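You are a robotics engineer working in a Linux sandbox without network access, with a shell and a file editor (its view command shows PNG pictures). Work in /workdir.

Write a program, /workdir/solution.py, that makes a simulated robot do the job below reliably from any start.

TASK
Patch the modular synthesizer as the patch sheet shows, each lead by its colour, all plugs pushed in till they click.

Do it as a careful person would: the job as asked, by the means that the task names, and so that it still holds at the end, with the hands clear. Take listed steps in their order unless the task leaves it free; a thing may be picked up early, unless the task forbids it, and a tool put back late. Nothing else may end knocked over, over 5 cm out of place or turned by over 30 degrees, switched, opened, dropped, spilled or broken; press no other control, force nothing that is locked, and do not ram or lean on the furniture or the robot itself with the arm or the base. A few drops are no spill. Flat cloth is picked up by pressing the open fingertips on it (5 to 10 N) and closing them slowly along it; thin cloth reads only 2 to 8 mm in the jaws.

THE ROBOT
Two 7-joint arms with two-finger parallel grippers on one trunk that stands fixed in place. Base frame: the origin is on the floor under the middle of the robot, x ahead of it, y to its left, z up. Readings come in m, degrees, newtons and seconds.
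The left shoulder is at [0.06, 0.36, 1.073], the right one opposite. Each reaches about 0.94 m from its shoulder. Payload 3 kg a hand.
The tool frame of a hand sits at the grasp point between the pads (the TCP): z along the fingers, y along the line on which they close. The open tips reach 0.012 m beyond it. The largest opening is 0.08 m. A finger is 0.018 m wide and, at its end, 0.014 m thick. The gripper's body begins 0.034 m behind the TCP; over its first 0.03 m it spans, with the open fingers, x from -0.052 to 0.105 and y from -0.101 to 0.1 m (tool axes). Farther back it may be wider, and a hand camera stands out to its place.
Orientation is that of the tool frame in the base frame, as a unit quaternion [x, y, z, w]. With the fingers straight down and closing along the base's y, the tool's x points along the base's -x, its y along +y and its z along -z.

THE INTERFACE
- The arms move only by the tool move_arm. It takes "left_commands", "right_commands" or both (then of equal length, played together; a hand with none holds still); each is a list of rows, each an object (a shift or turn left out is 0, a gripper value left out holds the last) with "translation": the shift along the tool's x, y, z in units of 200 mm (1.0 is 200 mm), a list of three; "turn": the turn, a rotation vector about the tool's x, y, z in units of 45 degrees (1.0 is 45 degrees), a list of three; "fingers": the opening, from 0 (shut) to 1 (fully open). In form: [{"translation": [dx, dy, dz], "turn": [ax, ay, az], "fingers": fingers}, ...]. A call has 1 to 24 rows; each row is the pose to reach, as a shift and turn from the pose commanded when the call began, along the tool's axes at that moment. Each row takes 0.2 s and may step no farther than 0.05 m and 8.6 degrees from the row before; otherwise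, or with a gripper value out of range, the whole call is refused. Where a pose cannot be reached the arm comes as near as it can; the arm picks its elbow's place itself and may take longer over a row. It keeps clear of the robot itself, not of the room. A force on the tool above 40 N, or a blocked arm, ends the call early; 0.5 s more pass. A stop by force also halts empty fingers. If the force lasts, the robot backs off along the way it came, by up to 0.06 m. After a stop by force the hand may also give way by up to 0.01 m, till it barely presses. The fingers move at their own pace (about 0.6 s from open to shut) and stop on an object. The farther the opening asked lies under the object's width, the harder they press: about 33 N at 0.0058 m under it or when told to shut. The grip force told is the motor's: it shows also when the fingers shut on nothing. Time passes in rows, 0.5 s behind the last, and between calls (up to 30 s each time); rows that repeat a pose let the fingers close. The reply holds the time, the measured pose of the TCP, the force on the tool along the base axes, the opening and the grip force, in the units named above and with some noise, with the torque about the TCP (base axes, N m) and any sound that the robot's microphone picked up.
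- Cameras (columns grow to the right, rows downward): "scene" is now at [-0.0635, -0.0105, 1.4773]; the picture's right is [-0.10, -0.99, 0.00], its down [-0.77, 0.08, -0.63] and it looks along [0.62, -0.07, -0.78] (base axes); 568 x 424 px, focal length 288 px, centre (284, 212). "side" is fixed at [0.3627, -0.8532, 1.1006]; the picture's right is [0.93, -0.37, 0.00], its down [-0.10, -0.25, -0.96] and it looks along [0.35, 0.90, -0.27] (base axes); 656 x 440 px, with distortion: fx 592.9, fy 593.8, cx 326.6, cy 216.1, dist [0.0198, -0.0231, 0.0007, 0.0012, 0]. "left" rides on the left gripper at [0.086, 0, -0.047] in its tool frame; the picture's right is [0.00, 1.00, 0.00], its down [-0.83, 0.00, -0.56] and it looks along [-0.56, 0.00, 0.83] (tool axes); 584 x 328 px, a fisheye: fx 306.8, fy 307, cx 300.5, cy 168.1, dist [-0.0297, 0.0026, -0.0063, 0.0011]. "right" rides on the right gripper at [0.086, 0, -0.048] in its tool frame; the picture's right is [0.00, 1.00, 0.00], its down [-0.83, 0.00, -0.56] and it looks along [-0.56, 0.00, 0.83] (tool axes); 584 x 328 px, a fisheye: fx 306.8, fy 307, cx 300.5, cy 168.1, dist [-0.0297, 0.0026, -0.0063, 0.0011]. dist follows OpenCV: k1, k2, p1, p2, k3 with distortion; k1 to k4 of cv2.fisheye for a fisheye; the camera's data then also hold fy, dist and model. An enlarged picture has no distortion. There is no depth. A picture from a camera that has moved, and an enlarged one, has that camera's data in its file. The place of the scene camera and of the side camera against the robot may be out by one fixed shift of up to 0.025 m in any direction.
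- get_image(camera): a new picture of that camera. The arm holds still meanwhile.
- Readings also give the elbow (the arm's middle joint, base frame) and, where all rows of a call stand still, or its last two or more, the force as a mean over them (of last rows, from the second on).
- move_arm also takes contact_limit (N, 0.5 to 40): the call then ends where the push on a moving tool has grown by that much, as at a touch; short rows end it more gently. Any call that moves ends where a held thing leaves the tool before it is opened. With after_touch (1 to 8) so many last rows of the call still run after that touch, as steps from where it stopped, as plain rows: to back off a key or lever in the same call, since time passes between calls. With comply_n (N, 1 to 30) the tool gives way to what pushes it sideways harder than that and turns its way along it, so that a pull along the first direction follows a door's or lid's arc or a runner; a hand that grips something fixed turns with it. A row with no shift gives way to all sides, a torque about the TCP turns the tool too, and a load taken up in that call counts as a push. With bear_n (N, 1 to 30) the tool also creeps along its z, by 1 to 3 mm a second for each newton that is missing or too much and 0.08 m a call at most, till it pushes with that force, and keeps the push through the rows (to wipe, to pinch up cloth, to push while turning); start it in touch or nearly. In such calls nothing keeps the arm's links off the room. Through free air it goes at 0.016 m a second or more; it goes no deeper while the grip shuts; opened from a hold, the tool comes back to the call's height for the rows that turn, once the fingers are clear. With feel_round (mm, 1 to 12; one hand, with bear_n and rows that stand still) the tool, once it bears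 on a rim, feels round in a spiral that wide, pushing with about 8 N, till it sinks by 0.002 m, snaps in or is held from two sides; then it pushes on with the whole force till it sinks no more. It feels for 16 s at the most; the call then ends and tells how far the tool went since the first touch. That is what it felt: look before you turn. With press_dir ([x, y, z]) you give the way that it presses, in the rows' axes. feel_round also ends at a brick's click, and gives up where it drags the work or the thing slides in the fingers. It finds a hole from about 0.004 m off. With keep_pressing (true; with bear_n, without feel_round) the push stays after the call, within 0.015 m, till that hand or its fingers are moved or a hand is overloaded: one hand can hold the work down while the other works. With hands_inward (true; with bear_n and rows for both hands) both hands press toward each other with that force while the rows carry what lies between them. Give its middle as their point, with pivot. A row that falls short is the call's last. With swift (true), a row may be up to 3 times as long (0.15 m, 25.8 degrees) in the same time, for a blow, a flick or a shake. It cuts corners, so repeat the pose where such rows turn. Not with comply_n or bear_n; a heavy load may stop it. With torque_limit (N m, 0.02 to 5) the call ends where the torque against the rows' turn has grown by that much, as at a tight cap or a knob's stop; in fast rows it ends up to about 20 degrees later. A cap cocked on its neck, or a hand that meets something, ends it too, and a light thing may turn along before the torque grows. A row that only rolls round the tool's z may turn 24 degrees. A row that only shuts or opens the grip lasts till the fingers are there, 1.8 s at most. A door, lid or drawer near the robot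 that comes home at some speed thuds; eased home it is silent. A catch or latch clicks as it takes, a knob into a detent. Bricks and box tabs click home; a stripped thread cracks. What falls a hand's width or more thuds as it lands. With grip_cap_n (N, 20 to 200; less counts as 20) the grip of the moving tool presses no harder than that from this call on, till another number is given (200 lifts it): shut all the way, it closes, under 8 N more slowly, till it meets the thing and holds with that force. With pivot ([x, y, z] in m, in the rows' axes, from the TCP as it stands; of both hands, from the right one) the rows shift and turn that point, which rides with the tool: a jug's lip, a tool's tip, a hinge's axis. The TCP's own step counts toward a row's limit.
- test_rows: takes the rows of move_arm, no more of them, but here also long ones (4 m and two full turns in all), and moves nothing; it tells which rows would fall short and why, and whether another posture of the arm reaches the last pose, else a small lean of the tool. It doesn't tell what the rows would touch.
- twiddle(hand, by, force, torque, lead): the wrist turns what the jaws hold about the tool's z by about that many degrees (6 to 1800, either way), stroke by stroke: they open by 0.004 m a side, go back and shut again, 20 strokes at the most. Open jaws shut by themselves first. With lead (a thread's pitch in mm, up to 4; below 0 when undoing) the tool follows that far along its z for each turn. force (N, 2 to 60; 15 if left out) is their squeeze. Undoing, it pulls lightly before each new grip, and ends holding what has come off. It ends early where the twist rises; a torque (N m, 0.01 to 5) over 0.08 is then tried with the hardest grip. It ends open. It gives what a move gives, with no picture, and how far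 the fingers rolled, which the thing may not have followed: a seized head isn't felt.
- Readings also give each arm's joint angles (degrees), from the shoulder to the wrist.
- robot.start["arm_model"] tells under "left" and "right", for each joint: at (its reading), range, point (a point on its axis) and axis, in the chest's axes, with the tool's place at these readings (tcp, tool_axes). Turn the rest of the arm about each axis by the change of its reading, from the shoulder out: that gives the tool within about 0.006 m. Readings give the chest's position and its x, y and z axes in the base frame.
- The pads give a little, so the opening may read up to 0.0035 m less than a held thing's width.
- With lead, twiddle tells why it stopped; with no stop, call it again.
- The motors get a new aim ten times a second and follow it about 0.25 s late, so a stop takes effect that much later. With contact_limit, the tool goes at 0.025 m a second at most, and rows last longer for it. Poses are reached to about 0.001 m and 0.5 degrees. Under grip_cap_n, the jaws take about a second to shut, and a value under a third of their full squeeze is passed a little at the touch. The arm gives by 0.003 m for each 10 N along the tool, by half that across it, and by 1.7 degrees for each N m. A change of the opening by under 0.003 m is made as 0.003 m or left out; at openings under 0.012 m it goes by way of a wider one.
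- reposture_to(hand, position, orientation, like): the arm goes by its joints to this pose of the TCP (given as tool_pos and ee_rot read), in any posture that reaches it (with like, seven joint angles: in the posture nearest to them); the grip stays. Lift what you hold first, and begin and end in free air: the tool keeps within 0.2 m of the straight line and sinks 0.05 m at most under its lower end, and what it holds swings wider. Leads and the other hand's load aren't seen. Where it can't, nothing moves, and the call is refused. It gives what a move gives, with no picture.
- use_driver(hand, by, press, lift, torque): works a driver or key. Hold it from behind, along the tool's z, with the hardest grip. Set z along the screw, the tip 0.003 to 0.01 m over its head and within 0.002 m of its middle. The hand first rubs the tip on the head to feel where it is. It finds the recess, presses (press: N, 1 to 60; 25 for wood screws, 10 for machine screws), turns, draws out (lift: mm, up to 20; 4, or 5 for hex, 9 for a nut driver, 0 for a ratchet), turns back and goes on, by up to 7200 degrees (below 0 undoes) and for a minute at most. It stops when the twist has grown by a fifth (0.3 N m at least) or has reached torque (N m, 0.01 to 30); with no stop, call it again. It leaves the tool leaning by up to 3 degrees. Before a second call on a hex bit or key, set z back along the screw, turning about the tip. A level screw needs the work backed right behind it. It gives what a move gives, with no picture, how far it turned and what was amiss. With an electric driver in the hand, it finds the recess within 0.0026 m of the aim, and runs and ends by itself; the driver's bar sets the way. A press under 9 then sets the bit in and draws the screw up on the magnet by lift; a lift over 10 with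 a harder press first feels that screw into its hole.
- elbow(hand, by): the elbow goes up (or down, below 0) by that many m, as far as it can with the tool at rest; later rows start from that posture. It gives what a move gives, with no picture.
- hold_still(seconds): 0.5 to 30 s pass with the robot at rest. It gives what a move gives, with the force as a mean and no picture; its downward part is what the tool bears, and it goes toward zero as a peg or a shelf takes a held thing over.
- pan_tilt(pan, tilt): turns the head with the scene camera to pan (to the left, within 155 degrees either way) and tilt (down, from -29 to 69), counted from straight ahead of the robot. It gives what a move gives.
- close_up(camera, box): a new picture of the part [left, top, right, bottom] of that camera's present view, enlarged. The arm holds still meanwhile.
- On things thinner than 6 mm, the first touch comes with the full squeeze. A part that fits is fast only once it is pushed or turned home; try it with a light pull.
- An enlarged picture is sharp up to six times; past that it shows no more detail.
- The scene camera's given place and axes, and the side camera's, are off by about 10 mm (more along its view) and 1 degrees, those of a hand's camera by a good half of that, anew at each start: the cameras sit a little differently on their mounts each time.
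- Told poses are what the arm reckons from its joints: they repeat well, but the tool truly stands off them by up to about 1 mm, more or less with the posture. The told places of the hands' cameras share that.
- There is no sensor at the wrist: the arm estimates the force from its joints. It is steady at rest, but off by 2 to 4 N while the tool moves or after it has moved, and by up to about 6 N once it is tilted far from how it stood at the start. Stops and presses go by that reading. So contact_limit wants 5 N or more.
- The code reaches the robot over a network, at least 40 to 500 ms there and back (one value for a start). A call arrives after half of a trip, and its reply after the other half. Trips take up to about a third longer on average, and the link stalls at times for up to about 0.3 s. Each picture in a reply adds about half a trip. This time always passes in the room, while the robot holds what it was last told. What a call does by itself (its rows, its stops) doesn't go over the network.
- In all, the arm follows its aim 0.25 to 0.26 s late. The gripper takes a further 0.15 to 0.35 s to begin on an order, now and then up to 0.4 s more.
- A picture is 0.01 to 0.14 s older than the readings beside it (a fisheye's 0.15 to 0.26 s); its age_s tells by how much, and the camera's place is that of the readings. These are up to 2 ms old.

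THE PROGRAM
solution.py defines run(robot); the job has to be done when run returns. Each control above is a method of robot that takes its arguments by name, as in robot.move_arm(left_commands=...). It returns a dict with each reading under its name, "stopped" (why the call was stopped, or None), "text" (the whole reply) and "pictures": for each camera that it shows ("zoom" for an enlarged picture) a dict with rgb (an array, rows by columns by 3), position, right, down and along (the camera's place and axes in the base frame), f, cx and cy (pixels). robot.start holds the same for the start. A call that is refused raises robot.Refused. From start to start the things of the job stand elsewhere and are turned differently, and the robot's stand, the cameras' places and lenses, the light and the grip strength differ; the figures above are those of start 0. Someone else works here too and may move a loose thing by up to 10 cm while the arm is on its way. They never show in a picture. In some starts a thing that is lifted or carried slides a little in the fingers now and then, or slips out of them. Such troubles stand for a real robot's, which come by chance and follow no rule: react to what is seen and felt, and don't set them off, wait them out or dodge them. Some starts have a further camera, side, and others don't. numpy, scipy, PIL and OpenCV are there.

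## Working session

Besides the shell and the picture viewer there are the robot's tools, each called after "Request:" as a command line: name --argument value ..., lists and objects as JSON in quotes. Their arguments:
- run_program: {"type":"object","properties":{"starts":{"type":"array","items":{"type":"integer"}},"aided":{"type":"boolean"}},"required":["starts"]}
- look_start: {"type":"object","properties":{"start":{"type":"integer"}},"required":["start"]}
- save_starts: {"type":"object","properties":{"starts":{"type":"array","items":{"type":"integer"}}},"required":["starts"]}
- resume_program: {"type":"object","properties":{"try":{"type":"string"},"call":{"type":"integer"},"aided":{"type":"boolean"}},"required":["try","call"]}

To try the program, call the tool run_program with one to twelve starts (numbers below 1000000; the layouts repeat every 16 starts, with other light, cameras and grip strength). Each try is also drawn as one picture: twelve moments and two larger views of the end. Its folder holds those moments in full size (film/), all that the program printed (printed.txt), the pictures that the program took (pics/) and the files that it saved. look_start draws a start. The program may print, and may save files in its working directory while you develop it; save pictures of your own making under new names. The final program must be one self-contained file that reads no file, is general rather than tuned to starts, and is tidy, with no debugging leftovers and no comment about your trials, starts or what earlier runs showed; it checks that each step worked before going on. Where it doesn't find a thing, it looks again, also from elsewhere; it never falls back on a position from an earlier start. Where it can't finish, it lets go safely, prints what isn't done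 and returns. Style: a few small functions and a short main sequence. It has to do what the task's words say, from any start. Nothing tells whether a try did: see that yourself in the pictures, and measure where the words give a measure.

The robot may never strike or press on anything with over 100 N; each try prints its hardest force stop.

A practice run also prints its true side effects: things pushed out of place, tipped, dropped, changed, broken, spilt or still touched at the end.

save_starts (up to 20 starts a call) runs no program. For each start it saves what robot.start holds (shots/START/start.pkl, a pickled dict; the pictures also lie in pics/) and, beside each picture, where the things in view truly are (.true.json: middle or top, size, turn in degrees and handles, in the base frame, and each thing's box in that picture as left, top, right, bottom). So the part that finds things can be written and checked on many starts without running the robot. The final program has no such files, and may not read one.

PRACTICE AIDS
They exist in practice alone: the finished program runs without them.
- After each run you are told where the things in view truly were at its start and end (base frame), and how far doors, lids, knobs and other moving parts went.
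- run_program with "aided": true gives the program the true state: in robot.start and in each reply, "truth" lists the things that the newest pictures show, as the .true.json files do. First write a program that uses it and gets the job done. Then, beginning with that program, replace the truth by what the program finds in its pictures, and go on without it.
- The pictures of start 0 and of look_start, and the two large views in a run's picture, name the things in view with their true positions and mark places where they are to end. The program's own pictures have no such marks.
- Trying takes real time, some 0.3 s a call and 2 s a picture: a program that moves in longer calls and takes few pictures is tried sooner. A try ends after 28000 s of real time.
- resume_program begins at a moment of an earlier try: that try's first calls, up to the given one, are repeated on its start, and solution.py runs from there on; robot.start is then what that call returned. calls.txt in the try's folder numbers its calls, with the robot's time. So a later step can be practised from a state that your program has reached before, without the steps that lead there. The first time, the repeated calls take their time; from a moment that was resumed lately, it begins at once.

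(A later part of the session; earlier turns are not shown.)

```bash
cd /workdir && cat p/c_job.py
```

```text
# ---------------------------------------------------------------- the bench

def box_points(low, high, spacing=0.012):
    axes = [np.linspace(a, b, int(np.ceil((b - a) / spacing)) + 1) for a, b in zip(low, high)]
    return np.stack(np.meshgrid(*axes), -1).reshape(-1, 3)


# Points that fill the hand, in the tool frame: fingers, palm, wrist, a box on its back, camera.
FINGERS = box_points([-0.009, -0.027, -0.035], [0.009, 0.027, 0.012])
HAND = np.vstack([box_points([-0.016, -0.1, -0.05], [0.016, 0.1, -0.036]),
                  box_points([-0.028, -0.103, -0.1], [0.028, 0.103, -0.055]),
                  box_points([-0.05, -0.05, -0.25], [0.05, 0.05, -0.11], 0.03),
                  box_points([-0.052, -0.016, -0.064], [-0.034, 0.016, -0.034]),
                  box_points([0.076, -0.014, -0.074], [0.108, 0.014, -0.04])])


class Bench:
    """What is known of the synthesizer, the sheet and the plugs that are in."""

    def __init__(self, robot):
        self.hands = [Arm(robot, 'left'), Arm(robot, 'right')]
        self.panel = self.sheet = self.patch = None
        self.seated = {}

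    @property
    def level(self):
        return self.panel.origin[2] + CASE[0, 2]

    def other(self, hand):
        return self.hands[hand is self.hands[0]]

    def facing(self, yaw=0, tilt=0):
        """Tool angles, with the yaw counted from square to the panel."""
        return np.array([self.panel.heading + 90 + yaw, tilt, 0])

    def obstacles(self):
        """Boxes (pose, low corner, high corner): case, knobs, sheet and seated plugs."""
        boxes = [(self.panel, *CASE), (self.panel, [-0.01, 0.03, 0], [0.39, 0.05, 0.016]),
                 (self.sheet, [-0.005, 0, -0.03], [*(SHEET_SIZE + 0.005), 0.005])]
        return boxes + [(self.panel, JACKS[name] - [0.007, 0.007, 0], JACKS[name] + [0.007, 0.007, 0.045])
                        for name in self.seated]

    def clearance(self, points):
        """The least distance of the points from the obstacles (below 0 inside one)."""
        gaps = []
        for pose, low, high in self.obstacles():
            local = pose.local(points)
            beyond = np.maximum(low - local, local - high)
            gaps.append((np.linalg.norm(np.maximum(beyond, 0), axis=1) + np.minimum(beyond.max(1), 0)).min())
        return min(gaps)

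    def without_obstacles(self, view, image, first=0):
        """The image blacked out where the obstacles show."""
        image = image.copy()
        for pose, low, high in self.obstacles()[first:]:
            pixels = view.project(pose(box_points(low, high, 0.05)))
            cv2.fillConvexPoly(image, cv2.convexHull(np.int32(np.clip(pixels, -3000, 3000))), 0)
        return image

    def loose_plugs(self, view, colour):
        """Rough poses of the plugs of a colour that lie on the bench or on the panel, best first."""
        tints = tint(view.rgb, colour)
        on_bench = spot_plugs(view, self.without_obstacles(view, tints),
                              self.panel.nudged([0, 0, CASE[0, 2] + PLUG_RADIUS]), [-0.45, -0.3], [0.83, 0.2])
        on_panel = spot_plugs(view, self.without_obstacles(view, tints, 2),
                              self.panel.nudged([0, 0, PLUG_RADIUS]), CASE[0, :2] + [0.012, 0], CASE[1, :2] - [0.012, 0])
        return [plug for _, plug in sorted(on_bench + on_panel, key=lambda item: -item[0])]


def locate_panel(bench):
    """Looks from more and more places until the synthesizer shows."""
    for ahead, aside in ((0.55, 0.2), (0.48, 0.3), (0.6, 0.15)):
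        found = []
        for hand in bench.hands:
            hand.move([ahead, aside * hand.side, 1.06], [0, 10, 0], opening=0, pause=1)
            hand.gains = hand.gains * white_balance(hand.look())
            found.append(find_panel(hand.look()))
        score, bench.panel = max(found, key=lambda item: item[0])
        if score > 0.7:
            return
    raise Trouble('the synthesizer was not found')


def survey(bench):
    """Finds the synthesizer, calibrates both hand cameras on its jacks and reads the sheet."""
    locate_panel(bench)
    pictures, sheet_views = [], []
    for index, hand in enumerate(bench.hands):
        bench.other(hand).park()
        hand.move(bench.panel([0.19 - 0.08 * hand.side, -0.15, 0.2]), bench.facing(0, 35), pause=1)
        sheet_views.append(hand.look())
        middle = bench.panel([0.19 - 0.1 * hand.side, -0.018, 0])
        for yaw, tilt, distance in ((0, 28, 0.16), (-35, 5, 0.2), (20, 0, 0.17), (70, 25, 0.17)):
            hand.aim(middle, bench.facing(yaw * hand.side, tilt), distance)
            pictures.append((index, hand.zoom(middle, 125)))
    mounts, bench.panel, counts, errors = calibrate(pictures, bench.panel)
    log('calibration', mounts.ravel(), bench.panel.origin, bench.panel.heading, counts, np.percentile(np.abs(errors), [50, 90, 100]))
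    if sorted(counts)[1] < 3 or np.percentile(np.abs(errors), 80) > 1:
        raise Trouble('the jacks did not show well enough')
    for hand, mount, view in zip(bench.hands, mounts, sheet_views):
        hand.mount = mount
        if not bench.patch:
            bench.sheet, bench.patch = read_sheet(view.mounted(mount), bench.panel)
    if not bench.patch:
        raise Trouble('the patch sheet could not be read')


# ---------------------------------------------------------------- picking up

def grasps(bench, hand, plug):
    """Costs and poses (position, angles) in which the hand can take a lying plug, best first."""
    pitch = np.degrees(np.arcsin(plug.axes[2, 0]))
    yaw = (plug.heading * hand.side - 180 + 215) % 360 - 215
    floor = max(bench.level + 0.001, plug([-0.014, 0, 0])[2] - PLUG_RADIUS + 0.0005)
    found = []
    for tilt, tilt_cost in ((-15, 0), (-28, 1), (-2, 1.5), (-40, 3), (10, 4)):
        for roll in (0, -9, 9, -17, 17):
            for skew in (0, -12, 12, -24, 24):
                angles = np.array([(yaw + skew) * hand.side, tilt - np.clip(pitch, -15, 15), roll])
                axes = frame(angles)
                position = plug([-0.0125, 0, 0]) - axes @ [0, 0, 0.0065]
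                position[2] = floor - (FINGERS * [1, 0.85, 1] @ axes.T)[:, 2].min()
                body = Pose(position, axes)(HAND)
                room = min(bench.clearance(body), body[:, 2].min() - bench.level,
                           bench.clearance(Pose(position + 0.008 * UP, axes)(FINGERS)) + 0.003)
                cost = (tilt_cost + (roll / 7) ** 2 + (skew / 10) ** 2 + max(0, 0.012 - room) * 400
                        + max(0, yaw + skew - 105) / 6 + max(0, -40 - yaw - skew) / 20)
                if room > 0.003:
                    found.append((cost, position, angles))
    return sorted(found, key=lambda item: item[0])


def lying(bench, guess):
    """What is known beforehand of a plug that lies about."""
    def expected(plug):
        return [(plug([-0.012, 0, 0])[2] - guess([-0.012, 0, 0])[2]) / 0.006, plug.axes[2, 0] / 0.15, plug.axes[2, 1] / 0.2]
    return expected


def search(bench, colour, hand, near):
    """Looks from above, first near a place (panel x), until plugs of the colour show."""
    for looker, x, y in [(hand, near, -0.16), (hand, 0.19 - 0.3 * hand.side, -0.12), (hand, 0.19, -0.2),
                         (bench.other(hand), 0.19 + 0.3 * hand.side, -0.12)]:
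        bench.other(looker).park()
        looker.move(bench.panel([x, y, 0.22]), bench.facing(0, 3), opening=0, pause=1)
        plugs = bench.loose_plugs(looker.look(), colour)
        log('search', colour, [(bench.panel.local(p.origin).round(3).tolist(), round(p.heading)) for p in plugs])
        if plugs:
            return plugs
    raise Trouble(f'no loose {colour} plug shows')


def choose_grasp(bench, hand, plugs):
    """The cheapest grasp of any of the plugs that is in the hand's reach."""
    options = [(cost + 0.5 * rank, plug, position, angles) for rank, plug in enumerate(plugs[:2])
               for cost, position, angles in grasps(bench, hand, plug)]
    for cost, plug, position, angles in sorted(options, key=lambda item: item[0])[:25]:
        if hand.reaches([(position + 0.12 * UP, angles), (position, angles)]):
            log('grasp', round(cost, 1), position, angles.round())
            return plug, position, angles
    raise Trouble('no way to take the plug')


def pick_up(bench, hand, colour, plugs):
    """Takes a plug by its barrel, pin toward the camera; gives its pose in the tool frame."""
    plug, position, angles = choose_grasp(bench, hand, plugs)
    views = []
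    for height, aside in ((0.13, 0.04), (0.07, 0)):
        above = position + height * UP + aside * frame(angles)[:, 1] * np.sign(-frame(angles)[0, 1])
        if not hand.move(above, angles, opening=PICK_OPENING, pause=2):
            raise Trouble('the way to the plug is blocked')
        views.append(hand.zoom(plug([-0.008, 0, 0]), 70))
        again = [seen for seen in bench.loose_plugs(views[-1], colour) if np.linalg.norm(seen.origin - plug.origin) < 0.02]
        start = again[0] if again and len(views) == 1 else plug
        plug, quality = fit_plug(views, colour, start, lying(bench, start))
        show('pick', views[-1], plug, quality, bench.panel.local(plug.origin), plug.heading, plug.axes[2])
    if quality < 0.5:
        raise Trouble('the plug is not where it was seen')
    _, position, angles = choose_grasp(bench, hand, [plug])
    hand.follow([(position + 0.07 * UP, angles), (position + 0.016 * UP, angles)], step=0.03)
    hand.settle()
    if not hand.move(position, step=0.004, contact_limit=8):
        hand.move(hand.position + 0.001 * UP)
    log('short by', hand.tool.origin[2] - position[2])
    if hand.tool.origin[2] - position[2] > 0.006:
        raise Trouble('the fingers landed on something')
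    hand.grip(0)
    check_hold(hand)
    pin = hand.tool.axes.T @ plug.axes[:, 0]
    return in_fingers(hand.tool.local(plug.origin), np.degrees(np.arctan2(pin[0], pin[2])))


# ---------------------------------------------------------------- regripping

PICK_OPENING = 0.024
PLUG_LEAN, PLUG_SHOULDER = 25, np.array([0.0096, 0, 0.0193])


def in_fingers(shoulder, lean):
    """A plug's pose in the tool frame, its pin leaning from the fingers toward the camera."""
    return Pose([shoulder[0], 0, shoulder[2]], Rotation.from_euler('y', lean - 90, degrees=True).as_matrix())


def lean_of(held):
    return np.degrees(np.arctan2(held.axes[0, 0], held.axes[2, 0]))


def check_hold(hand):
    if not 0.008 < hand.width < 0.0135:
        raise Trouble('the plug is not in the fingers')


def measure_held(hand, colour, held, leeway=1.0):
    """The held plug's pose in the tool frame, as the hand's own camera shows it."""
    tool = hand.tool
    view = hand.zoom(tool(held([0.002, 0, 0])), 50)
    view = View(view.rgb, Pose(tool.local(view.pose.origin), tool.axes.T @ view.pose.axes), view.data)

    def expected(plug):
        return np.r_[(plug.origin - held.origin) / [0.002 * leeway, 0.001, 0.002 * leeway],
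                     Rotation.from_matrix(held.axes.T @ plug.axes).as_rotvec(degrees=True) / [3, 4 * leeway, 1.5]]

    def shows(points):
        return np.where((np.abs(points[:, 0]) < 0.01) & (points[:, 2] < 0.013), 0.03, 1)

    plug, quality = fit_plug([view], colour, held, expected, shows)
    show('held', view, plug, quality, plug.origin * 1000, lean_of(plug), plug([PIN, 0, 0]) * 1000)
    return plug


def regrip(bench, hand, colour, held, station, via):
    """Lets the other hand hold the pin while this one takes the barrel along its fingers."""
    helper, rise = bench.other(hand), 15
    angles = bench.facing(90 * hand.side, lean_of(held) - 90 - rise)
    if not hand.follow([*via, (station - frame(angles) @ held.origin, angles)], step=0.03, pause=1):
        raise Trouble('the plug did not get to the other hand')
    check_hold(hand)
    sideways = bench.facing(90 * hand.side, 90)
    inward = frame(sideways)[:, 2]
    waiting = station - 0.12 * inward
    waiting[2] = max(waiting[2], bench.level + 0.25)
    helper.reposture(waiting, sideways, SIDEWAYS_JOINTS)
    helper.move(station - 0.06 * inward, opening=0.022)
    held = measure_held(hand, colour, held, 2)
    plug = Pose(hand.tool(held.origin), hand.tool.axes @ held.axes)
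    helper.move(plug([0.009, 0, 0]) - 0.007 * inward, step=0.02)
    helper.settle()
    if not 0.001 < helper.grip(0) < 0.005:
        raise Trouble('the other hand missed the pin')
    hand.grip(0.022)
    angles = hand.angles + [0, PLUG_LEAN - lean_of(held), 0]
    hand.move(plug.origin - frame(angles) @ PLUG_SHOULDER, angles, pivot=np.array([0, 0, 0.006]), pause=1)
    hand.settle()
    hand.grip(0)
    check_hold(hand)
    helper.grip(0.022)
    helper.follow([(station - 0.08 * inward, None), (waiting, None)])
    held = measure_held(hand, colour, in_fingers(PLUG_SHOULDER, PLUG_LEAN))
    helper.park()
    return held


# ---------------------------------------------------------------- plugging in

def upright(bench, held, tip):
    """The tool pose that holds the plug upright with its tip at a place."""
    angles = bench.facing(0, lean_of(held))
    return tip - frame(angles) @ held([PIN, 0, 0]), angles


def sight_jack(bench, hand, name):
    """The jack's place as this hand's camera sees it and its neighbours from close by."""
    view = hand.zoom(bench.panel(JACKS[name]), 110)
    spotted = spot_jacks(view, bench.panel, 0.004, [jack for jack in JACKS if jack not in bench.seated])
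    shift = least_squares(lambda x: np.r_[jack_errors(view, bench.panel.nudged(x), spotted).ravel(), x / [0.01, 0.01, 0.003]],
                          np.zeros(3), x_scale=0.001, loss='cauchy', f_scale=0.2).x
    log('jack', name, list(spotted), shift * 1000, jack_errors(view, bench.panel.nudged(shift), spotted).round(2).tolist())
    return bench.panel(JACKS[name] + shift)


def push_in(bench, hand, colour, held, name):
    """Feels for the jack's hole with short pokes, then pushes the plug home."""
    jack = sight_jack(bench, hand, name)
    for across, back in ((0, 0), (0, 1.5), (0, -1.5), (1.4, 0), (-1.4, 0), (0, 3), (0, -3)):
        held = measure_held(hand, colour, held, 0.5)
        aim = jack + bench.panel.axes @ [across, back, 0] / 1000
        position, angles = upright(bench, held, aim)
        hand.move(position + 0.002 * UP, angles, step=0.02)
        hand.settle()
        hand.move(position - 0.005 * UP, step=0.0035, give=0.01)
        depth = position[2] - hand.tool.origin[2]
        log('poke', across, back, 'depth', round(depth * 1000, 1), bench.panel.axes.T @ (hand.tool(held([PIN, 0, 0])) - jack) * 1000)
        if depth > 0.002:
            break
        hand.move(position + 0.012 * UP, pause=1)
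        check_hold(hand)
    else:
        raise Trouble('the hole was not found')
    slant = bench.panel.axes @ [0, 0.2, -1]
    for beyond in (0.006, 0.009):
        hand.follow([(position - (PIN - 0.004) * UP, None), (position - PIN * UP + beyond * slant, None)],
                    step=0.003, give=0.015)
        clicked = 'snap' in hand.reply['text']
        log('push', clicked, 'depth', round((position[2] - hand.tool.origin[2]) * 1000, 1))
        if clicked:
            break
    hand.move(position - (PIN + 0.0005) * UP, give=0.01)
    log('seated', bench.panel.axes.T @ (hand.tool(held([0, 0, 0])) - jack) * 1000, hand.reply[hand.name + '_contact_force'])
    if not clicked:
        raise Trouble('the plug did not click')
    bench.seated[name] = colour
    hand.grip(0.018)
    hand.follow([(hand.position - 0.04 * frame(hand.angles)[:, 2], None),
                 (hand.position + bench.panel.axes @ [0, -0.03, 0.1], None)], step=0.02)


def plug_in(bench, colour, name, anchor):
    """Brings a loose plug of the colour to the jack; `anchor` is the jack that has its other end."""
    jack = JACKS[name]
    hand = bench.hands[int(bench.panel(jack)[1] < (0 if not anchor else -0.1 * bench.last.side))]
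    bench.last = hand
    near = JACKS[anchor][0] if anchor else 0.19 - 0.22 * hand.side
    held = pick_up(bench, hand, colour, search(bench, colour, hand, near))
    lifted = hand.position + (0.1 if anchor else 0.2) * UP
    if anchor:
        station = bench.panel([JACKS[anchor][0] + 0.03 * hand.side, -0.15, 0.12])
    else:
        station = bench.panel([np.clip(jack[0], 0.09, 0.29), -0.19, 0.28])
    held = regrip(bench, hand, colour, held, station, [(lifted, None)])
    if anchor:
        tips = [jack + [0, -0.05, 0.12], jack + [0, 0.05, 0.12], jack + [0, 0.045, 0.05]]
    else:
        tips = [[jack[0] - 0.05 * hand.side, -0.23, 0.27], [jack[0] - 0.05 * hand.side, -0.23, 0.19],
                jack + [0, -0.06, 0.1]]
    turning = (hand.position - 0.02 * frame(hand.angles)[:, 2], bench.facing(60 * hand.side, -10))
    stops = [turning] + [upright(bench, held, bench.panel(tip)) for tip in tips + [jack + [0, 0, 0.04]]]
    if not hand.follow(stops, step=0.02, pause=2):
        raise Trouble('the plug did not get to the jack')
    check_hold(hand)
    push_in(bench, hand, colour, held, name)


def run(robot):
    bench = Bench(robot)
    survey(bench)
    order = sorted(bench.patch, key=lambda colour: (-sum(JACKS[name][1] for name in bench.patch[colour]),
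                                                    abs(JACKS[bench.patch[colour][0]][0] - JACKS[bench.patch[colour][1]][0])))
    log(order)
    for colour in order[:LIMIT]:
        first, second = sorted(bench.patch[colour], key=lambda name: -abs(JACKS[name][0] - 0.17))
        try:
            log('=====', colour, first)
            plug_in(bench, colour, first, None)
            log('=====', colour, second)
            plug_in(bench, colour, second, first)
        except Trouble as trouble:
            print(colour, trouble)
            snapshot(bench)
            return
        snapshot(bench)
    for hand in bench.hands:
        hand.park()
    print('seated', len(bench.seated))
```

```bash
cd /workdir && ls runs/011_start0 runs/011_start0/pics | head -100; cut -c1-230 runs/011_start0/log.txt
```

```text
runs/011_start0:
calls.txt
d001_pick.jpg
d002_pick.jpg
d003_held.jpg
d004_held.jpg
d005_held.jpg
film
film.png
log.txt
pics
printed.txt
solution.py

runs/011_start0/pics:
000_left.json
000_left.png
000_right.json
000_right.png
000_scene.json
000_scene.png
000_side.json
000_side.png
002_left.json
002_left.png
003_left.json
003_left.png
005_right.json
005_right.png
006_right.json
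006_right.png
010_left.json
010_left.png
013_zoom.json
013_zoom.png
015_zoom.json
015_zoom.png
018_zoom.json
018_zoom.png
020_zoom.json
020_zoom.png
025_right.json
025_right.png
027_zoom.json
027_zoom.png
030_zoom.json
030_zoom.png
032_zoom.json
032_zoom.png
035_zoom.json
035_zoom.png
038_right.json
038_right.png
042_zoom.json
042_zoom.png
044_zoom.json
044_zoom.png
058_zoom.json
058_zoom.png
075_zoom.json
075_zoom.png
081_zoom.json
081_zoom.png
082_zoom.json
082_zoom.png
093_scene.json
093_scene.png
094_zoom.json
094_zoom.png
    ok  left t=1.8 at [0.5497, 0.2001, 1.0604] F [0.9, -2.3, -0.2] w 0.0 q [11, -9, 8, 133, -3, 46, 20] el [0.09, 0.34, 1.4]  [0.0, 10.0, 0.0]
    ok  right t=4.7 at [0.5501, -0.1993, 1.0602] F [1.1, 0.7, 0.5] w 0.0 q [7, -9, 12, 134, -2, 46, 20] el [0.09, -0.34, 1.4]  [0.0, 10.0, 0.0]
    ok  right t=7.1 at [0.4791, -0.2996, 1.0598] F [2.2, 0.7, 0.7] w 0.0 q [4, -21, 4, 142, 2, 58, 7] el [0.02, -0.36, 1.4]  [0.0, 0.0, 0.0]
    ok  left t=9.2 at [0.6438, 0.0697, 0.9938] F [2.1, -0.9, 0.3] w 0.0 q [18, 14, 8, 120, -54, 24, 76] el [0.21, 0.3, 1.36]  [4.0, 35.0, 0.0]
    ok  left t=11.3 at [0.7305, 0.0959, 0.8675] F [0.1, -1.8, -1.1] w 0.0 q [14, 38, 7, 102, -49, 20, 66] el [0.31, 0.29, 1.27]  [4.0, 28.0, 0.0]
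    ok  left t=13.9 at [0.7425, 0.1174, 0.9107] F [1.4, -1.2, 0.0] w 0.0 q [-7, 44, 34, 87, -27, 53, 3] el [0.33, 0.35, 1.25]  [-31.0, 5.0, 0.0]
    ok  left t=16.9 at [0.7653, 0.0948, 0.8882] F [1.5, 0.3, 1.7] w 0.0 q [5, 51, 23, 71, -20, 61, 54] el [0.35, 0.3, 1.21]  [24.0, 0.0, 0.0]
    ok  left t=19.8 at [0.761, 0.0525, 0.8753] F [1.2, -2.1, -2.2] w 0.0 q [28, 59, 2, 56, -28, 74, 113] el [0.34, 0.21, 1.16]  [74.0, 25.0, 0.0]
    ok  left t=21.6 at [0.7605, 0.0523, 0.9993] F [2.4, -1.4, -0.8] w 0.0 q [29, 53, 2, 48, -26, 86, 108] el [0.32, 0.21, 1.2]  [74.0, 25.0, 0.0]
    ok  left t=25.4 at [0.481, 0.3001, 1.06] F [3.7, -1.0, -1.5] w 0.0 q [6, -21, 2, 142, 1, 58, 7] el [0.03, 0.36, 1.4]  [0.0, 0.0, 0.0]
    ok  right t=27.9 at [0.6541, -0.0902, 0.9937] F [2.6, 0.3, 0.0] w 0.0 q [13, 14, 9, 122, -50, 16, 63] el [0.21, -0.31, 1.36]  [4.0, 35.0, 0.0]
    ok  right t=30.0 at [0.7445, -0.1041, 0.8678] F [0.5, 2.2, 1.6] w 0.0 q [10, 39, 10, 101, -45, 17, 53] el [0.32, -0.3, 1.27]  [4.0, 28.0, 0.0]
    ok  right t=32.6 at [0.759, -0.1236, 0.9104] F [2.5, -0.5, -1.1] w 0.0 q [-8, 47, 34, 82, -28, 55, -6] el [0.34, -0.35, 1.24]  [39.0, 5.0, 0.0]
    ok  right t=35.6 at [0.7786, -0.0979, 0.8884] F [1.4, 0.6, 1.4] w 0.0 q [5, 55, 24, 66, -22, 64, 45] el [0.36, -0.3, 1.2]  [-16.0, 0.0, 0.0]
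    ok  right t=38.5 at [0.7678, -0.0564, 0.8757] F [1.3, 1.5, 0.6] w 0.0 q [27, 57, 3, 61, -30, 68, 107] el [0.33, -0.22, 1.18]  [-66.0, 25.0, 0.0]
calibration [-0.0044  0.0013 -0.0057  0.0052 -0.0134 -0.0091  0.0002 -0.0041  0.0059 -0.0032 -0.0078 -0.0005] [0.7803 0.1841 0.794 ] -85.00089966085046 [6, 10, 7, 9, 5, 7, 6, 8] [0.0871 0.1822 0.3665]
['pink', 'yellow', 'red', 'orange', 'purple', 'green', 'blue']
===== pink MAIN IN
    ok  right t=44.1 at [0.6562, -0.238, 1.0145] F [-0.1, 0.9, 0.1] w 0.0 q [-14, 13, 27, 112, -8, 53, 12] el [0.21, -0.36, 1.36]  [5.0, 3.0, 0.0]
search pink [([0.512, 0.023, -0.048], 65), ([0.534, 0.06, -0.048], 65), ([0.586, 0.032, -0.048], -105), ([0.563, -0.005, -0.048], -105)]
grasp 1.4 [ 0.8419 -0.3366  0.7549] [-103.  -15.    0.]
    ok  right t=49.1 at [0.8027, -0.3267, 0.8848] F [2.3, 0.6, 0.3] w 0.0241 q [-8, 46, 10, 80, 9, 52, 97] el [0.34, -0.38, 1.24]  [-103.0, -15.0, 0.0]
show 1 pick 1.0 [ 0.513  0.022 -0.05 ] 64.771 [0.007 0.103 0.995]
    ok  right t=51.2 at [0.8408, -0.3355, 0.8249] F [0.3, -0.1, 0.5] w 0.0241 q [-7, 60, 9, 63, 8, 55, 96] el [0.37, -0.38, 1.16]  [-103.0, -15.0, 0.0]
show 2 pick 1.0 [ 0.513  0.022 -0.05 ] 64.229 [-0.026  0.074  0.997]
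grasp 1.4 [ 0.8412 -0.3379  0.7548] [-104.  -13.    0.]
    ok  right t=53.3 at [0.841, -0.3378, 0.7709] F [0.3, -0.3, 0.0] w 0.0241 q [-6, 66, 8, 60, 8, 52, 96] el [0.38, -0.38, 1.13]  [-104.0, -13.0, 0.0]
    ok  right t=54.4 at [0.8407, -0.3379, 0.7709] F [0.5, -0.8, -0.3] w 0.0241 q [-6, 66, 8, 60, 8, 52, 96] el [0.38, -0.38, 1.13]  [-104.0, -13.0, 0.0]
    ok  right t=55.5 at [0.8417, -0.338, 0.7707] F [-0.1, -0.4, -0.5] w 0.0241 q [-6, 66, 8, 59, 8, 52, 96] el [0.38, -0.38, 1.12]  [-104.0, -13.0, 0.0]
    ok  right t=56.6 at [0.8409, -0.338, 0.7707] F [0.7, -0.3, -0.7] w 0.0241 q [-6, 66, 8, 60, 8, 52, 96] el [0.38, -0.38, 1.13]  [-104.0, -13.0, 0.0]
    ok  right t=58.3 at [0.8408, -0.3375, 0.7543] F [0.2, -0.9, -1.6] w 0.0241 q [-5, 68, 8, 58, 8, 51, 96] el [0.38, -0.38, 1.11]  [-104.0, -13.0, 0.0]
short by -0.0004761328871252246
    ok  right t=59.4 at [0.8409, -0.3375, 0.7544] F [-0.3, -0.9, -0.9] w 0.0101 q [-5, 68, 8, 58, 8, 51, 96] el [0.38, -0.38, 1.11]  [-104.0, -13.0, 0.0]
    ok  right t=63.9 at [0.6175, -0.1374, 1.0806] F [-0.7, -0.3, -0.7] w 0.0101 q [-9, 7, 24, 112, 32, 60, 84] el [0.18, -0.34, 1.38]  [-85.0, -30.0, 0.0]
    ok  left t=70.5 at [0.6109, -0.0613, 1.074] F [2.3, -2.8, -0.3] w 0.0221 q [10, 21, 17, 113, 108, 64, -139] el [0.24, 0.3, 1.34]  [-85.0, 90.0, 0.0]
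show 3 held 0.269 [12.88  -0.612 12.214] 78.221 [26.585 -0.612 15.072]
    ok  left t=72.2 at [0.6143, -0.1045, 1.0794] F [1.0, -3.2, -1.1] w 0.0221 q [13, 24, 18, 107, 110, 60, -138] el [0.25, 0.29, 1.33]  [-85.0, 90.0, 0.0]
    ok  left t=73.3 at [0.6141, -0.1044, 1.0794] F [0.7, -3.5, -1.2] w 0.0221 q [13, 24, 18, 107, 110, 60, -138] el [0.25, 0.29, 1.33]  [-85.0, 90.0, 0.0]
    ok  left t=74.4 at [0.614, -0.1054, 1.0794] F [0.5, -2.7, -1.7] w 0.0221 q [13, 24, 18, 107, 110, 60, -138] el [0.25, 0.29, 1.33]  [-85.0, 90.0, 0.0]
    ok  left t=75.5 at [0.614, -0.1042, 1.0793] F [0.7, -3.4, -2.0] w 0.0221 q [13, 24, 18, 107, 110, 60, -138] el [0.25, 0.29, 1.33]  [-85.0, 90.0, 0.0]
    ok  left t=76.6 at [0.6138, -0.1043, 1.0793] F [0.1, -3.4, -1.8] w 0.0022 q [13, 24, 18, 108, 110, 60, -138] el [0.25, 0.29, 1.33]  [-85.0, 90.0, 0.0]
    ok  right t=77.9 at [0.6175, -0.1372, 1.0804] F [1.1, 0.2, 0.6] w 0.0221 q [-9, 7, 24, 113, 32, 60, 84] el [0.18, -0.34, 1.38]  [-85.0, -30.0, 0.0]
    ok  right t=80.4 at [0.6173, -0.14, 1.0695] F [1.5, 3.3, -1.1] w 0.0221 q [-20, 18, 24, 116, 78, 82, 48] el [0.23, -0.39, 1.35]  [-85.0, -83.0, 0.0]
    ok  right t=81.5 at [0.6175, -0.141, 1.0694] F [1.4, 3.5, -0.5] w 0.0221 q [-20, 18, 24, 116, 78, 82, 48] el [0.23, -0.39, 1.35]  [-85.0, -83.0, 0.0]
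    ok  right t=82.6 at [0.6164, -0.1398, 1.0695] F [1.7, 2.8, 0.4] w 0.0221 q [-20, 18, 24, 116, 78, 82, 48] el [0.23, -0.39, 1.35]  [-85.0, -83.0, 0.0]
    ok  right t=83.7 at [0.6172, -0.141, 1.0684] F [1.1, 2.5, 1.0] w 0.0221 q [-20, 18, 24, 116, 78, 82, 48] el [0.23, -0.39, 1.35]  [-85.0, -83.0, 0.0]
    ok  right t=84.9 at [0.6174, -0.141, 1.0684] F [1.9, 1.7, 0.6] w 0.0104 q [-20, 18, 24, 116, 78, 82, 48] el [0.23, -0.39, 1.35]  [-85.0, -83.0, 0.0]
    ok  left t=86.2 at [0.6137, -0.1042, 1.0793] F [0.2, -4.3, -1.4] w 0.0224 q [13, 24, 18, 108, 110, 60, -138] el [0.25, 0.29, 1.33]  [-85.0, 90.0, 0.0]
    ok  left t=87.5 at [0.6051, -0.0023, 1.0744] F [1.3, -2.8, -3.0] w 0.0224 q [6, 16, 14, 119, 105, 70, -139] el [0.22, 0.32, 1.35]  [-85.0, 90.0, 0.0]
show 4 held 0.352 [10.157 -0.628 19.81 ] 22.844 [15.592 -0.64  32.712]
    ok  right t=102.0 at [0.8151, -0.195, 0.8694] F [-1.6, 0.5, 0.0] w 0.0104 q [4, 46, 10, 89, -21, 24, 22] el [0.34, -0.33, 1.24]  [5.0, 23.0, 0.0]
jack MAIN IN ['VCA OUT', 'MAIN IN', 'MAIN PHONES'] [ 0.1688 -0.3603 -0.3446] [[0.13, 0.0], [-0.02, -0.02], [-0.07, 0.05]]
show 5 held 0.341 [10.333  0.16  19.378] 22.613 [15.716  0.231 32.302]
    ok  right t=103.8 at [0.8155, -0.1956, 0.8312] F [1.6, 0.6, -0.6] w 0.0104 q [5, 50, 8, 88, -22, 21, 22] el [0.35, -0.32, 1.21]  [5.0, 23.0, 0.0]
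    ok  right t=104.9 at [0.8154, -0.1957, 0.8311] F [1.7, 0.6, -0.7] w 0.0104 q [5, 50, 8, 88, -22, 21, 22] el [0.35, -0.32, 1.21]  [5.0, 23.0, 0.0]
    ok  right t=106.0 at [0.8151, -0.1957, 0.8321] F [0.7, 0.2, -1.4] w 0.0104 q [5, 50, 8, 88, -22, 21, 22] el [0.35, -0.32, 1.21]  [5.0, 23.0, 0.0]
    ok  right t=107.1 at [0.8151, -0.1957, 0.8308] F [1.3, 0.0, -1.1] w 0.0104 q [5, 50, 8, 88, -22, 21, 22] el [0.35, -0.32, 1.21]  [5.0, 23.0, 0.0]
    ok  right t=108.4 at [0.8149, -0.1956, 0.8258] F [0.2, 1.9, 2.8] w 0.0104 q [5, 50, 8, 88, -22, 21, 22] el [0.35, -0.32, 1.21]  [5.0, 23.0, 0.0]
poke 0 0 depth 3.7 [-0.2176 -0.2536 -3.728 ]
    ok  right t=110.3 at [0.8163, -0.1953, 0.8201] F [-7.8, -0.7, 17.6] w 0.0104 q [5, 51, 8, 87, -22, 20, 23] el [0.36, -0.32, 1.21]  [5.0, 23.0, 0.0]
push False depth 9.4
    ok  right t=112.8 at [0.8167, -0.1952, 0.8199] F [-11.0, -1.6, 22.9] w 0.0104 q [5, 51, 8, 87, -22, 20, 23] el [0.36, -0.32, 1.21]  [5.0, 23.0, 0.0]
push False depth 9.6
    ok  right t=113.7 at [0.8165, -0.1952, 0.8199] F [2.7, 1.5, 8.6] w 0.0101 q [5, 51, 8, 87, -22, 20, 23] el [0.36, -0.32, 1.21]  [5.0, 23.0, 0.0]
seated [-0.4067  1.5641  4.3522] [2.7, 1.5, 8.6]
```

```bash
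cd /workdir && cat > dm.py <<'EOF'
import sys, glob, cv2, numpy as np, os
# usage: dm.py run cols cell pattern...   (montage of files in a run folder)
run, cols, cell = sys.argv[1], int(sys.argv[2]), int(sys.argv[3])
files=[]
for p in sys.argv[4:]:
    files+=sorted(glob.glob(f'runs/{run}/{p}'))
ims=[]
for f in files:
    im=cv2.imread(f); s=cell/max(im.shape[:2]); im=cv2.resize(im,None,fx=s,fy=s,interpolation=cv2.INTER_AREA if s<1 else cv2.INTER_CUBIC)
    cv2.putText(im,'/'.join(f.split('/')[1:]).replace('pics/','').replace('_start','s')[:-4],(3,14),0,0.45,(0,0,0),3); cv2.putText(im,'/'.join(f.split('/')[1:]).replace('pics/','').replace('_start','s')[:-4],(3,14),0,0.45,(255,255,255),1)
    ims.append(im)
rows=[]
for i in range(0,len(ims),cols):
    r=ims[i:i+cols]; h=max(x.shape[0] for x in r)
    row=np.zeros((h,cell*cols,3),np.uint8)
    for j,x in enumerate(r): row[:x.shape[0],j*cell:j*cell+x.shape[1]]=x[:,:cell]
    rows.append(row)
cv2.imwrite('v/m.png',np.vstack(rows)); print(len(ims))
EOF
python3 dm.py 011_start0 3 500 'd*.jpg' 'pics/094_zoom.png'
```

```text
6
```

View /workdir/v/m.png

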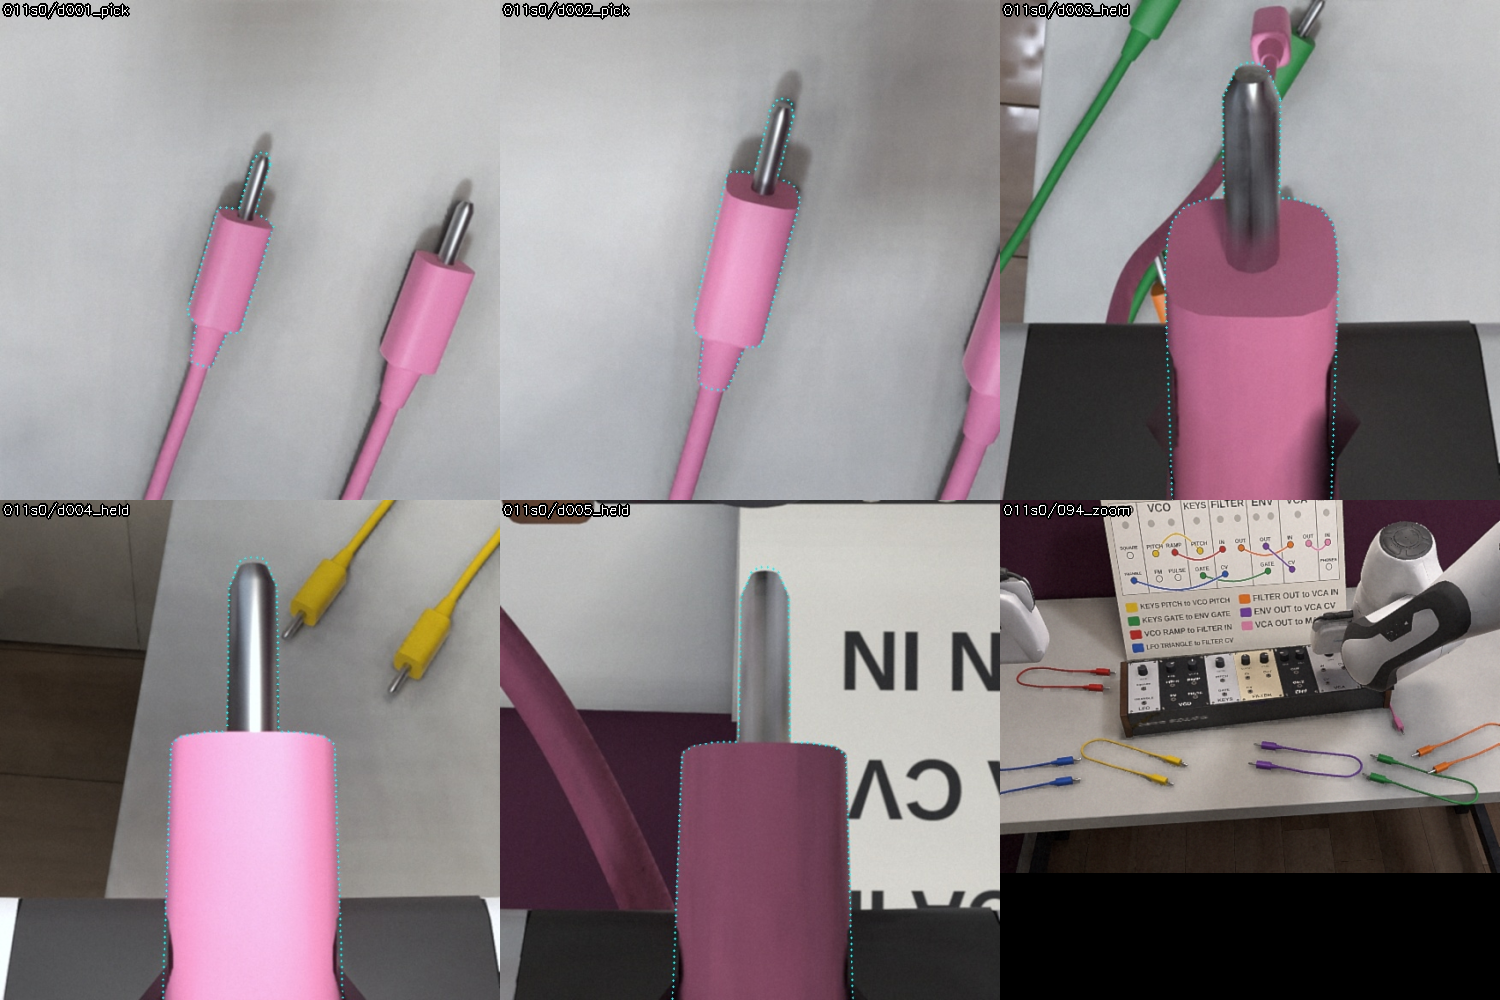

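```bash
cd /workdir && grep -l snap runs/*/printed.txt runs/*/log.txt 2>/dev/null; for r in 005_start0 006_start0 007_start0 008_start0; do echo == $r; grep -n -B6 -A2 snap runs/$r/printed.txt | cut -c1-200 | head -30; done
```

```text
runs/005_start0/printed.txt
runs/011_start3/log.txt
runs/011_start5/log.txt
== 005_start0
8-left t 39.1 at [0.7347 0.1809 0.8181] err 0.0024 0.2 F [1.3, 0.7, 3.0] w 0.0101 32.8 q [58.4, 63.9, -55.8, 110.7, -36.0, -28.6, 83.5] None []
9-left t 40.6 at [0.7348 0.181  0.8151] err 0.0015 0.1 F [2.6, 0.3, 0.6] w 0.0101 33.0 q [58.3, 64.2, -55.7, 110.5, -35.8, -28.6, 83.5] None []
10-left t 41.9 at [0.7346 0.1812 0.8144] err 0.0028 0.2 F [2.2, 0.3, 3.3] w 0.0101 33.0 q [58.4, 64.5, -55.7, 110.5, -35.4, -28.8, 83.4] None []
11-left t 43.2 at [0.7349 0.1809 0.8137] err 0.0040 0.3 F [1.2, 0.3, 5.5] w 0.0101 32.1 q [58.4, 64.7, -55.8, 110.5, -35.1, -28.9, 83.4] None []
12-left t 44.5 at [0.7349 0.1811 0.8128] err 0.0051 0.4 F [0.7, 0.5, 7.8] w 0.0101 33.3 q [58.5, 64.9, -55.8, 110.5, -34.8, -29.1, 83.3] None []
13-left t 45.8 at [0.7348 0.1813 0.8121] err 0.0064 0.4 F [-0.3, 0.4, 10.7] w 0.0101 33.1 q [58.5, 65.2, -55.8, 110.4, -34.4, -29.2, 83.3] None []
14:left t 47.0 at [0.7349 0.1811 0.8081] err 0.0044 0.3 F [0.4, 0.7, 6.6] w 0.0101 32.7 q [58.4, 65.6, -55.6, 110.2, -34.2, -29.3, 83.3] None ['heard: snap']
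15-left t 49.5 at [0.7348 0.1811 0.8081] err 0.0044 0.3 F [1.5, -2.9, -1.5] w 0.0199 0.0 q [58.4, 65.6, -55.6, 110.2, -34.1, -29.3, 83.1] None []
16-left t 50.8 at [0.6899 0.1806 0.8438] err 0.0004 0.1 F [0.6, -2.9, -1.9] w 0.0199 0.1 q [66.4, 59.2, -60.0, 122.1, -34.1, -31.3, 80.8] None []
== 006_start0
== 007_start0
== 008_start0
```

```bash
cd /workdir && sed -n '16,200p' runs/011_start3/log.txt | cut -c1-200 | grep -v '^    ok' ; echo; tail -22 runs/011_start3/log.txt | cut -c1-200; echo =======; sed -n '16,200p' runs/011_start5/log.txt | cut -c1-200 | grep -v '^    ok'
```

```text
calibration [ 0.0028 -0.0028  0.0046 -0.0031  0.0005 -0.0006 -0.0027  0.0038  0.0064 -0.0033  0.0048  0.0026] [0.7645 0.1857 0.7931] -91.86000996956535 [6, 9, 7, 9, 5, 8, 6, 7] [0.1093 0.295  0.7086]
['pink', 'yellow', 'red', 'orange', 'purple', 'green', 'blue']
===== pink MAIN IN
search pink [([0.502, 0.103, -0.048], 108), ([0.488, 0.143, -0.048], 108), ([0.546, 0.157, -0.048], -92), ([0.559, 0.115, -0.048], -92)]
grasp 1.4 [ 0.8549 -0.3332  0.754 ] [-84. -15.   0.]
show 1 pick 1.0 [ 0.5    0.106 -0.05 ] 106.444 [0.009 0.051 0.999]
show 2 pick 0.986 [ 0.5    0.105 -0.049] 106.329 [-0.01  -0.031  0.999]
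grasp 1.7 [ 0.8566 -0.3314  0.7573] [-74. -14.  -9.]
short by 0.00020196690761808966
show 3 held 0.315 [10.748  0.333 14.905] 78.181 [24.45   0.104 17.772]
show 4 held 0.324 [10.353  0.45  18.661] 22.936 [15.808  0.266 31.553]
jack MAIN IN ['VCA OUT', 'MAIN IN', 'MAIN PHONES'] [ 0.147  0.223 -0.048] [[0.02, 0.02], [-0.01, -0.02], [-0.01, 0.0]]
show 5 held 0.254 [ 9.66   0.078 17.676] 22.684 [15.059 -0.106 30.592]
poke 0 0 depth -0.3 [-0.1307 -0.6036  0.3066]
show 6 held 0.264 [ 9.801 -0.257 17.806] 22.636 [15.189 -0.416 30.727]
poke 0 1.5 depth -0.5 [-0.0144  2.1566  0.5349]
show 7 held 0.282 [ 9.792  0.156 17.735] 22.692 [15.192 -0.013 30.651]
poke 0 -1.5 depth 0.5 [-0.5081 -1.2129 -0.4996]
show 8 held 0.287 [ 9.664  0.142 17.887] 22.479 [15.016 -0.032 30.823]
poke 1.4 0 depth -0.4 [ 0.78   -0.0764  0.4182]
show 9 held 0.287 [ 9.585 -0.081 17.811] 22.455 [14.932 -0.259 30.748]
poke -1.4 0 depth -0.5 [-1.4882 -0.2088  0.5193]
show 10 held 0.276 [ 9.604 -0.1   17.974] 22.479 [14.957 -0.297 30.909]
poke 0 3 depth 1.5 [ 0.5237  3.8308 -1.5454]
show 11 held 0.27 [ 9.231 -0.014 18.229] 22.555 [14.601 -0.129 31.157]
poke 0 -3 depth 2.8 [ 0.0586 -2.0251 -2.8333]
push True depth 13.7
seated [-0.2651 -1.8021  0.2661] [3.8, 1.1, 2.0]
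===== pink VCA OUT
search pink [([0.394, -0.161, -0.048], -172), ([0.397, -0.173, -0.048], -172), ([0.384, -0.067, -0.048], -2), ([0.354, 0.154, -0.048], 48), ([0.387, -0.062, 0.005], 158), ([0.393, 0.03, 0.005], 8), ([
grasp 0.0 [ 0.6052 -0.2014  0.754 ] [  8. -15.   0.]
show 12 pick 1.0 [ 0.396 -0.161 -0.046] -168.507 [-0.172 -0.1    0.98 ]
show 13 pick 0.96 [ 0.396 -0.16  -0.047] -166.043 [-0.356 -0.066  0.932]
grasp 0.0 [ 0.6026 -0.202   0.7578] [14.  0.  0.]
    BAD right t=152.0 at [0.6036, -0.2009, 0.7632] F [-0.8, 0.2, 1.7] w 0.0239 q [-4, 36, 18, 120, -24, 27, 19] el [0.31, -0.35, 1.28] ["stopped in row 5 (right hand): the force on the tool changed by
short by 0.006339261301020915

    ok  right t=135.7 at [0.752, -0.195, 0.8137] F [3.8, 1.1, 2.0] w 0.0105 q [5, 43, 7, 102, -36, 15, 45] el [0.33, -0.32, 1.25]  [-2.0, 23.0, 0.0]
seated [-0.2651 -1.8021  0.2661] [3.8, 1.1, 2.0]
    ok  right t=136.9 at [0.7507, -0.1949, 0.8137] F [-0.2, -0.5, 1.5] w 0.0185 q [6, 43, 7, 102, -36, 15, 45] el [0.33, -0.32, 1.25]  [-2.0, 23.0, 0.0]
    ok  right t=138.9 at [0.7206, -0.1941, 0.9129] F [0.4, 0.2, -0.8] w 0.0185 q [0, 28, 14, 112, -33, 22, 42] el [0.28, -0.34, 1.32]  [-2.0, 23.0, 0.0]
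===== pink VCA OUT
    ok  right t=140.7 at [0.5916, -0.1895, 1.0138] F [-1.1, -0.4, 1.3] w 0.0 q [-9, 4, 27, 123, -4, 50, 22] el [0.16, -0.34, 1.38]  [-2.0, 3.0, 0.0]
search pink [([0.394, -0.161, -0.048], -172), ([0.397, -0.173, -0.048], -172), ([0.384, -0.067, -0.048], -2), ([0.354, 0.154, -0.048], 48), ([0.387, -0.062, 0.005], 158), ([0.393, 0.03, 0.005], 8), ([
grasp 0.0 [ 0.6052 -0.2014  0.754 ] [  8. -15.   0.]
    ok  right t=143.2 at [0.5993, -0.1619, 0.8838] F [1.0, -0.6, 1.5] w 0.0239 q [-4, 28, 25, 109, -10, 60, 18] el [0.28, -0.34, 1.32]  [8.0, -15.0, 0.0]
show 12 pick 1.0 [ 0.396 -0.161 -0.046] -168.507 [-0.172 -0.1    0.98 ]
    ok  right t=144.9 at [0.6052, -0.2018, 0.8239] F [-2.5, 0.8, 0.7] w 0.0239 q [-7, 34, 24, 110, -14, 54, 17] el [0.3, -0.36, 1.29]  [8.0, -15.0, 0.0]
show 13 pick 0.96 [ 0.396 -0.16  -0.047] -166.043 [-0.356 -0.066  0.932]
grasp 0.0 [ 0.6026 -0.202   0.7578] [14.  0.  0.]
    ok  right t=147.3 at [0.6031, -0.2021, 0.7744] F [-0.5, 0.3, 1.4] w 0.0239 q [-5, 35, 19, 121, -24, 28, 19] el [0.31, -0.35, 1.29]  [14.0, 0.0, 0.0]
    ok  right t=148.2 at [0.6029, -0.202, 0.7742] F [-0.5, 0.5, 1.0] w 0.0239 q [-5, 35, 19, 121, -24, 28, 19] el [0.31, -0.35, 1.29]  [14.0, 0.0, 0.0]
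    ok  right t=149.2 at [0.602, -0.2022, 0.7731] F [-0.3, 0.7, 1.6] w 0.0239 q [-5, 35, 19, 121, -24, 27, 19] el [0.31, -0.35, 1.29]  [14.0, 0.0, 0.0]
    ok  right t=150.2 at [0.6026, -0.2017, 0.7737] F [-0.2, 0.2, 0.8] w 0.0239 q [-5, 35, 19, 121, -24, 28, 19] el [0.31, -0.35, 1.29]  [14.0, 0.0, 0.0]
    BAD right t=152.0 at [0.6036, -0.2009, 0.7632] F [-0.8, 0.2, 1.7] w 0.0239 q [-4, 36, 18, 120, -24, 27, 19] el [0.31, -0.35, 1.28] ["stopped in row 5 (right hand): the force on the tool changed by
    ok  right t=152.8 at [0.603, -0.2017, 0.7641] F [-1.3, 0.0, 1.2] w 0.0239 q [-4, 36, 18, 121, -24, 27, 19] el [0.31, -0.35, 1.28]  [14.0, -0.0, -0.0]
short by 0.006339261301020915
    ok  right t=154.5 at [0.6009, -0.202, 0.9996] F [-2.1, 0.1, 0.6] w 0.0239 q [-12, 8, 29, 120, -5, 53, 6] el [0.18, -0.35, 1.38]  [14.0, -0.0, -0.0]
    ok  right t=155.9 at [0.4807, -0.3001, 1.0594] F [0.6, 1.2, -0.2] w 0.0239 q [-17, -23, 24, 142, 10, 59, -1] el [0.02, -0.31, 1.39]  [0.0, 0.0, 0.0]
=======
calibration [ 0.0017  0.002   0.0066  0.0049  0.0006  0.0082 -0.0056 -0.0051  0.001  -0.0213  0.001   0.0046] [0.7326 0.1788 0.7938] -82.23041453112359 [6, 10, 7, 8, 5, 8, 6, 7] [0.0627 0.2537 0.3624]
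['pink', 'yellow', 'red', 'orange', 'purple', 'green', 'blue']
===== pink MAIN IN
search pink [([0.49, 0.03, -0.048], 88), ([0.492, 0.071, -0.048], 98), ([0.552, 0.067, -0.048], -82), ([0.548, 0.023, -0.048], -82)]
grasp 0.0 [ 0.8277 -0.3166  0.7547] [-92. -15.   0.]
show 1 pick 1.0 [ 0.491  0.026 -0.05 ] 92.446 [0.001 0.06  0.998]
show 2 pick 1.0 [ 0.49   0.026 -0.048] 92.272 [0.007 0.021 1.   ]
grasp 0.0 [ 0.8253 -0.3173  0.7548] [-88. -15.   0.]
short by 0.0001516316737159018
show 3 held 0.278 [10.821  0.758 11.549] 78.333 [24.531  0.708 14.38 ]
show 4 held 0.341 [ 9.066  0.373 19.165] 23.295 [14.602  0.236 32.023]
jack MAIN IN ['VCA OUT', 'MAIN IN', 'MAIN PHONES'] [ 0.1486 -0.2349 -0.3539] [[0.09, 0.02], [-0.04, -0.02], [-0.03, 0.02]]
show 5 held 0.345 [ 8.843 -0.47  19.331] 23.006 [14.315 -0.542 32.217]
poke 0 0 depth 0.9 [ 0.3388  0.2927 -0.8789]
show 6 held 0.339 [ 8.605 -0.5   19.067] 23.072 [14.091 -0.56  31.947]
poke 0 1.5 depth 0.0 [ 0.3428  1.0676 -0.0432]
show 7 held 0.339 [ 8.719 -0.641 19.114] 22.979 [14.185 -0.724 32.003]
poke 0 -1.5 depth 3.2 [ 0.1326 -1.0323 -3.2302]
push False depth 10.0
push True depth 14.0
seated [ 0.136  -0.0044  0.0679] [4.8, 0.1, 1.4]
===== pink VCA OUT
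search pink [([0.416, -0.132, -0.048], -172), ([0.418, -0.144, -0.048], -172), ([0.433, 0.094, -0.048], 8), ([0.418, -0.011, -0.048], 168)]
grasp 2.0 [ 0.659  -0.2527  0.7531] [ 8. -2.  0.]
show 8 pick 0.98 [ 0.419 -0.133 -0.049] -167.265 [-0.023 -0.034  0.999]
show 9 pick 0.453 [ 0.418 -0.135 -0.044] -168.032 [0.048 0.047 0.998]
```

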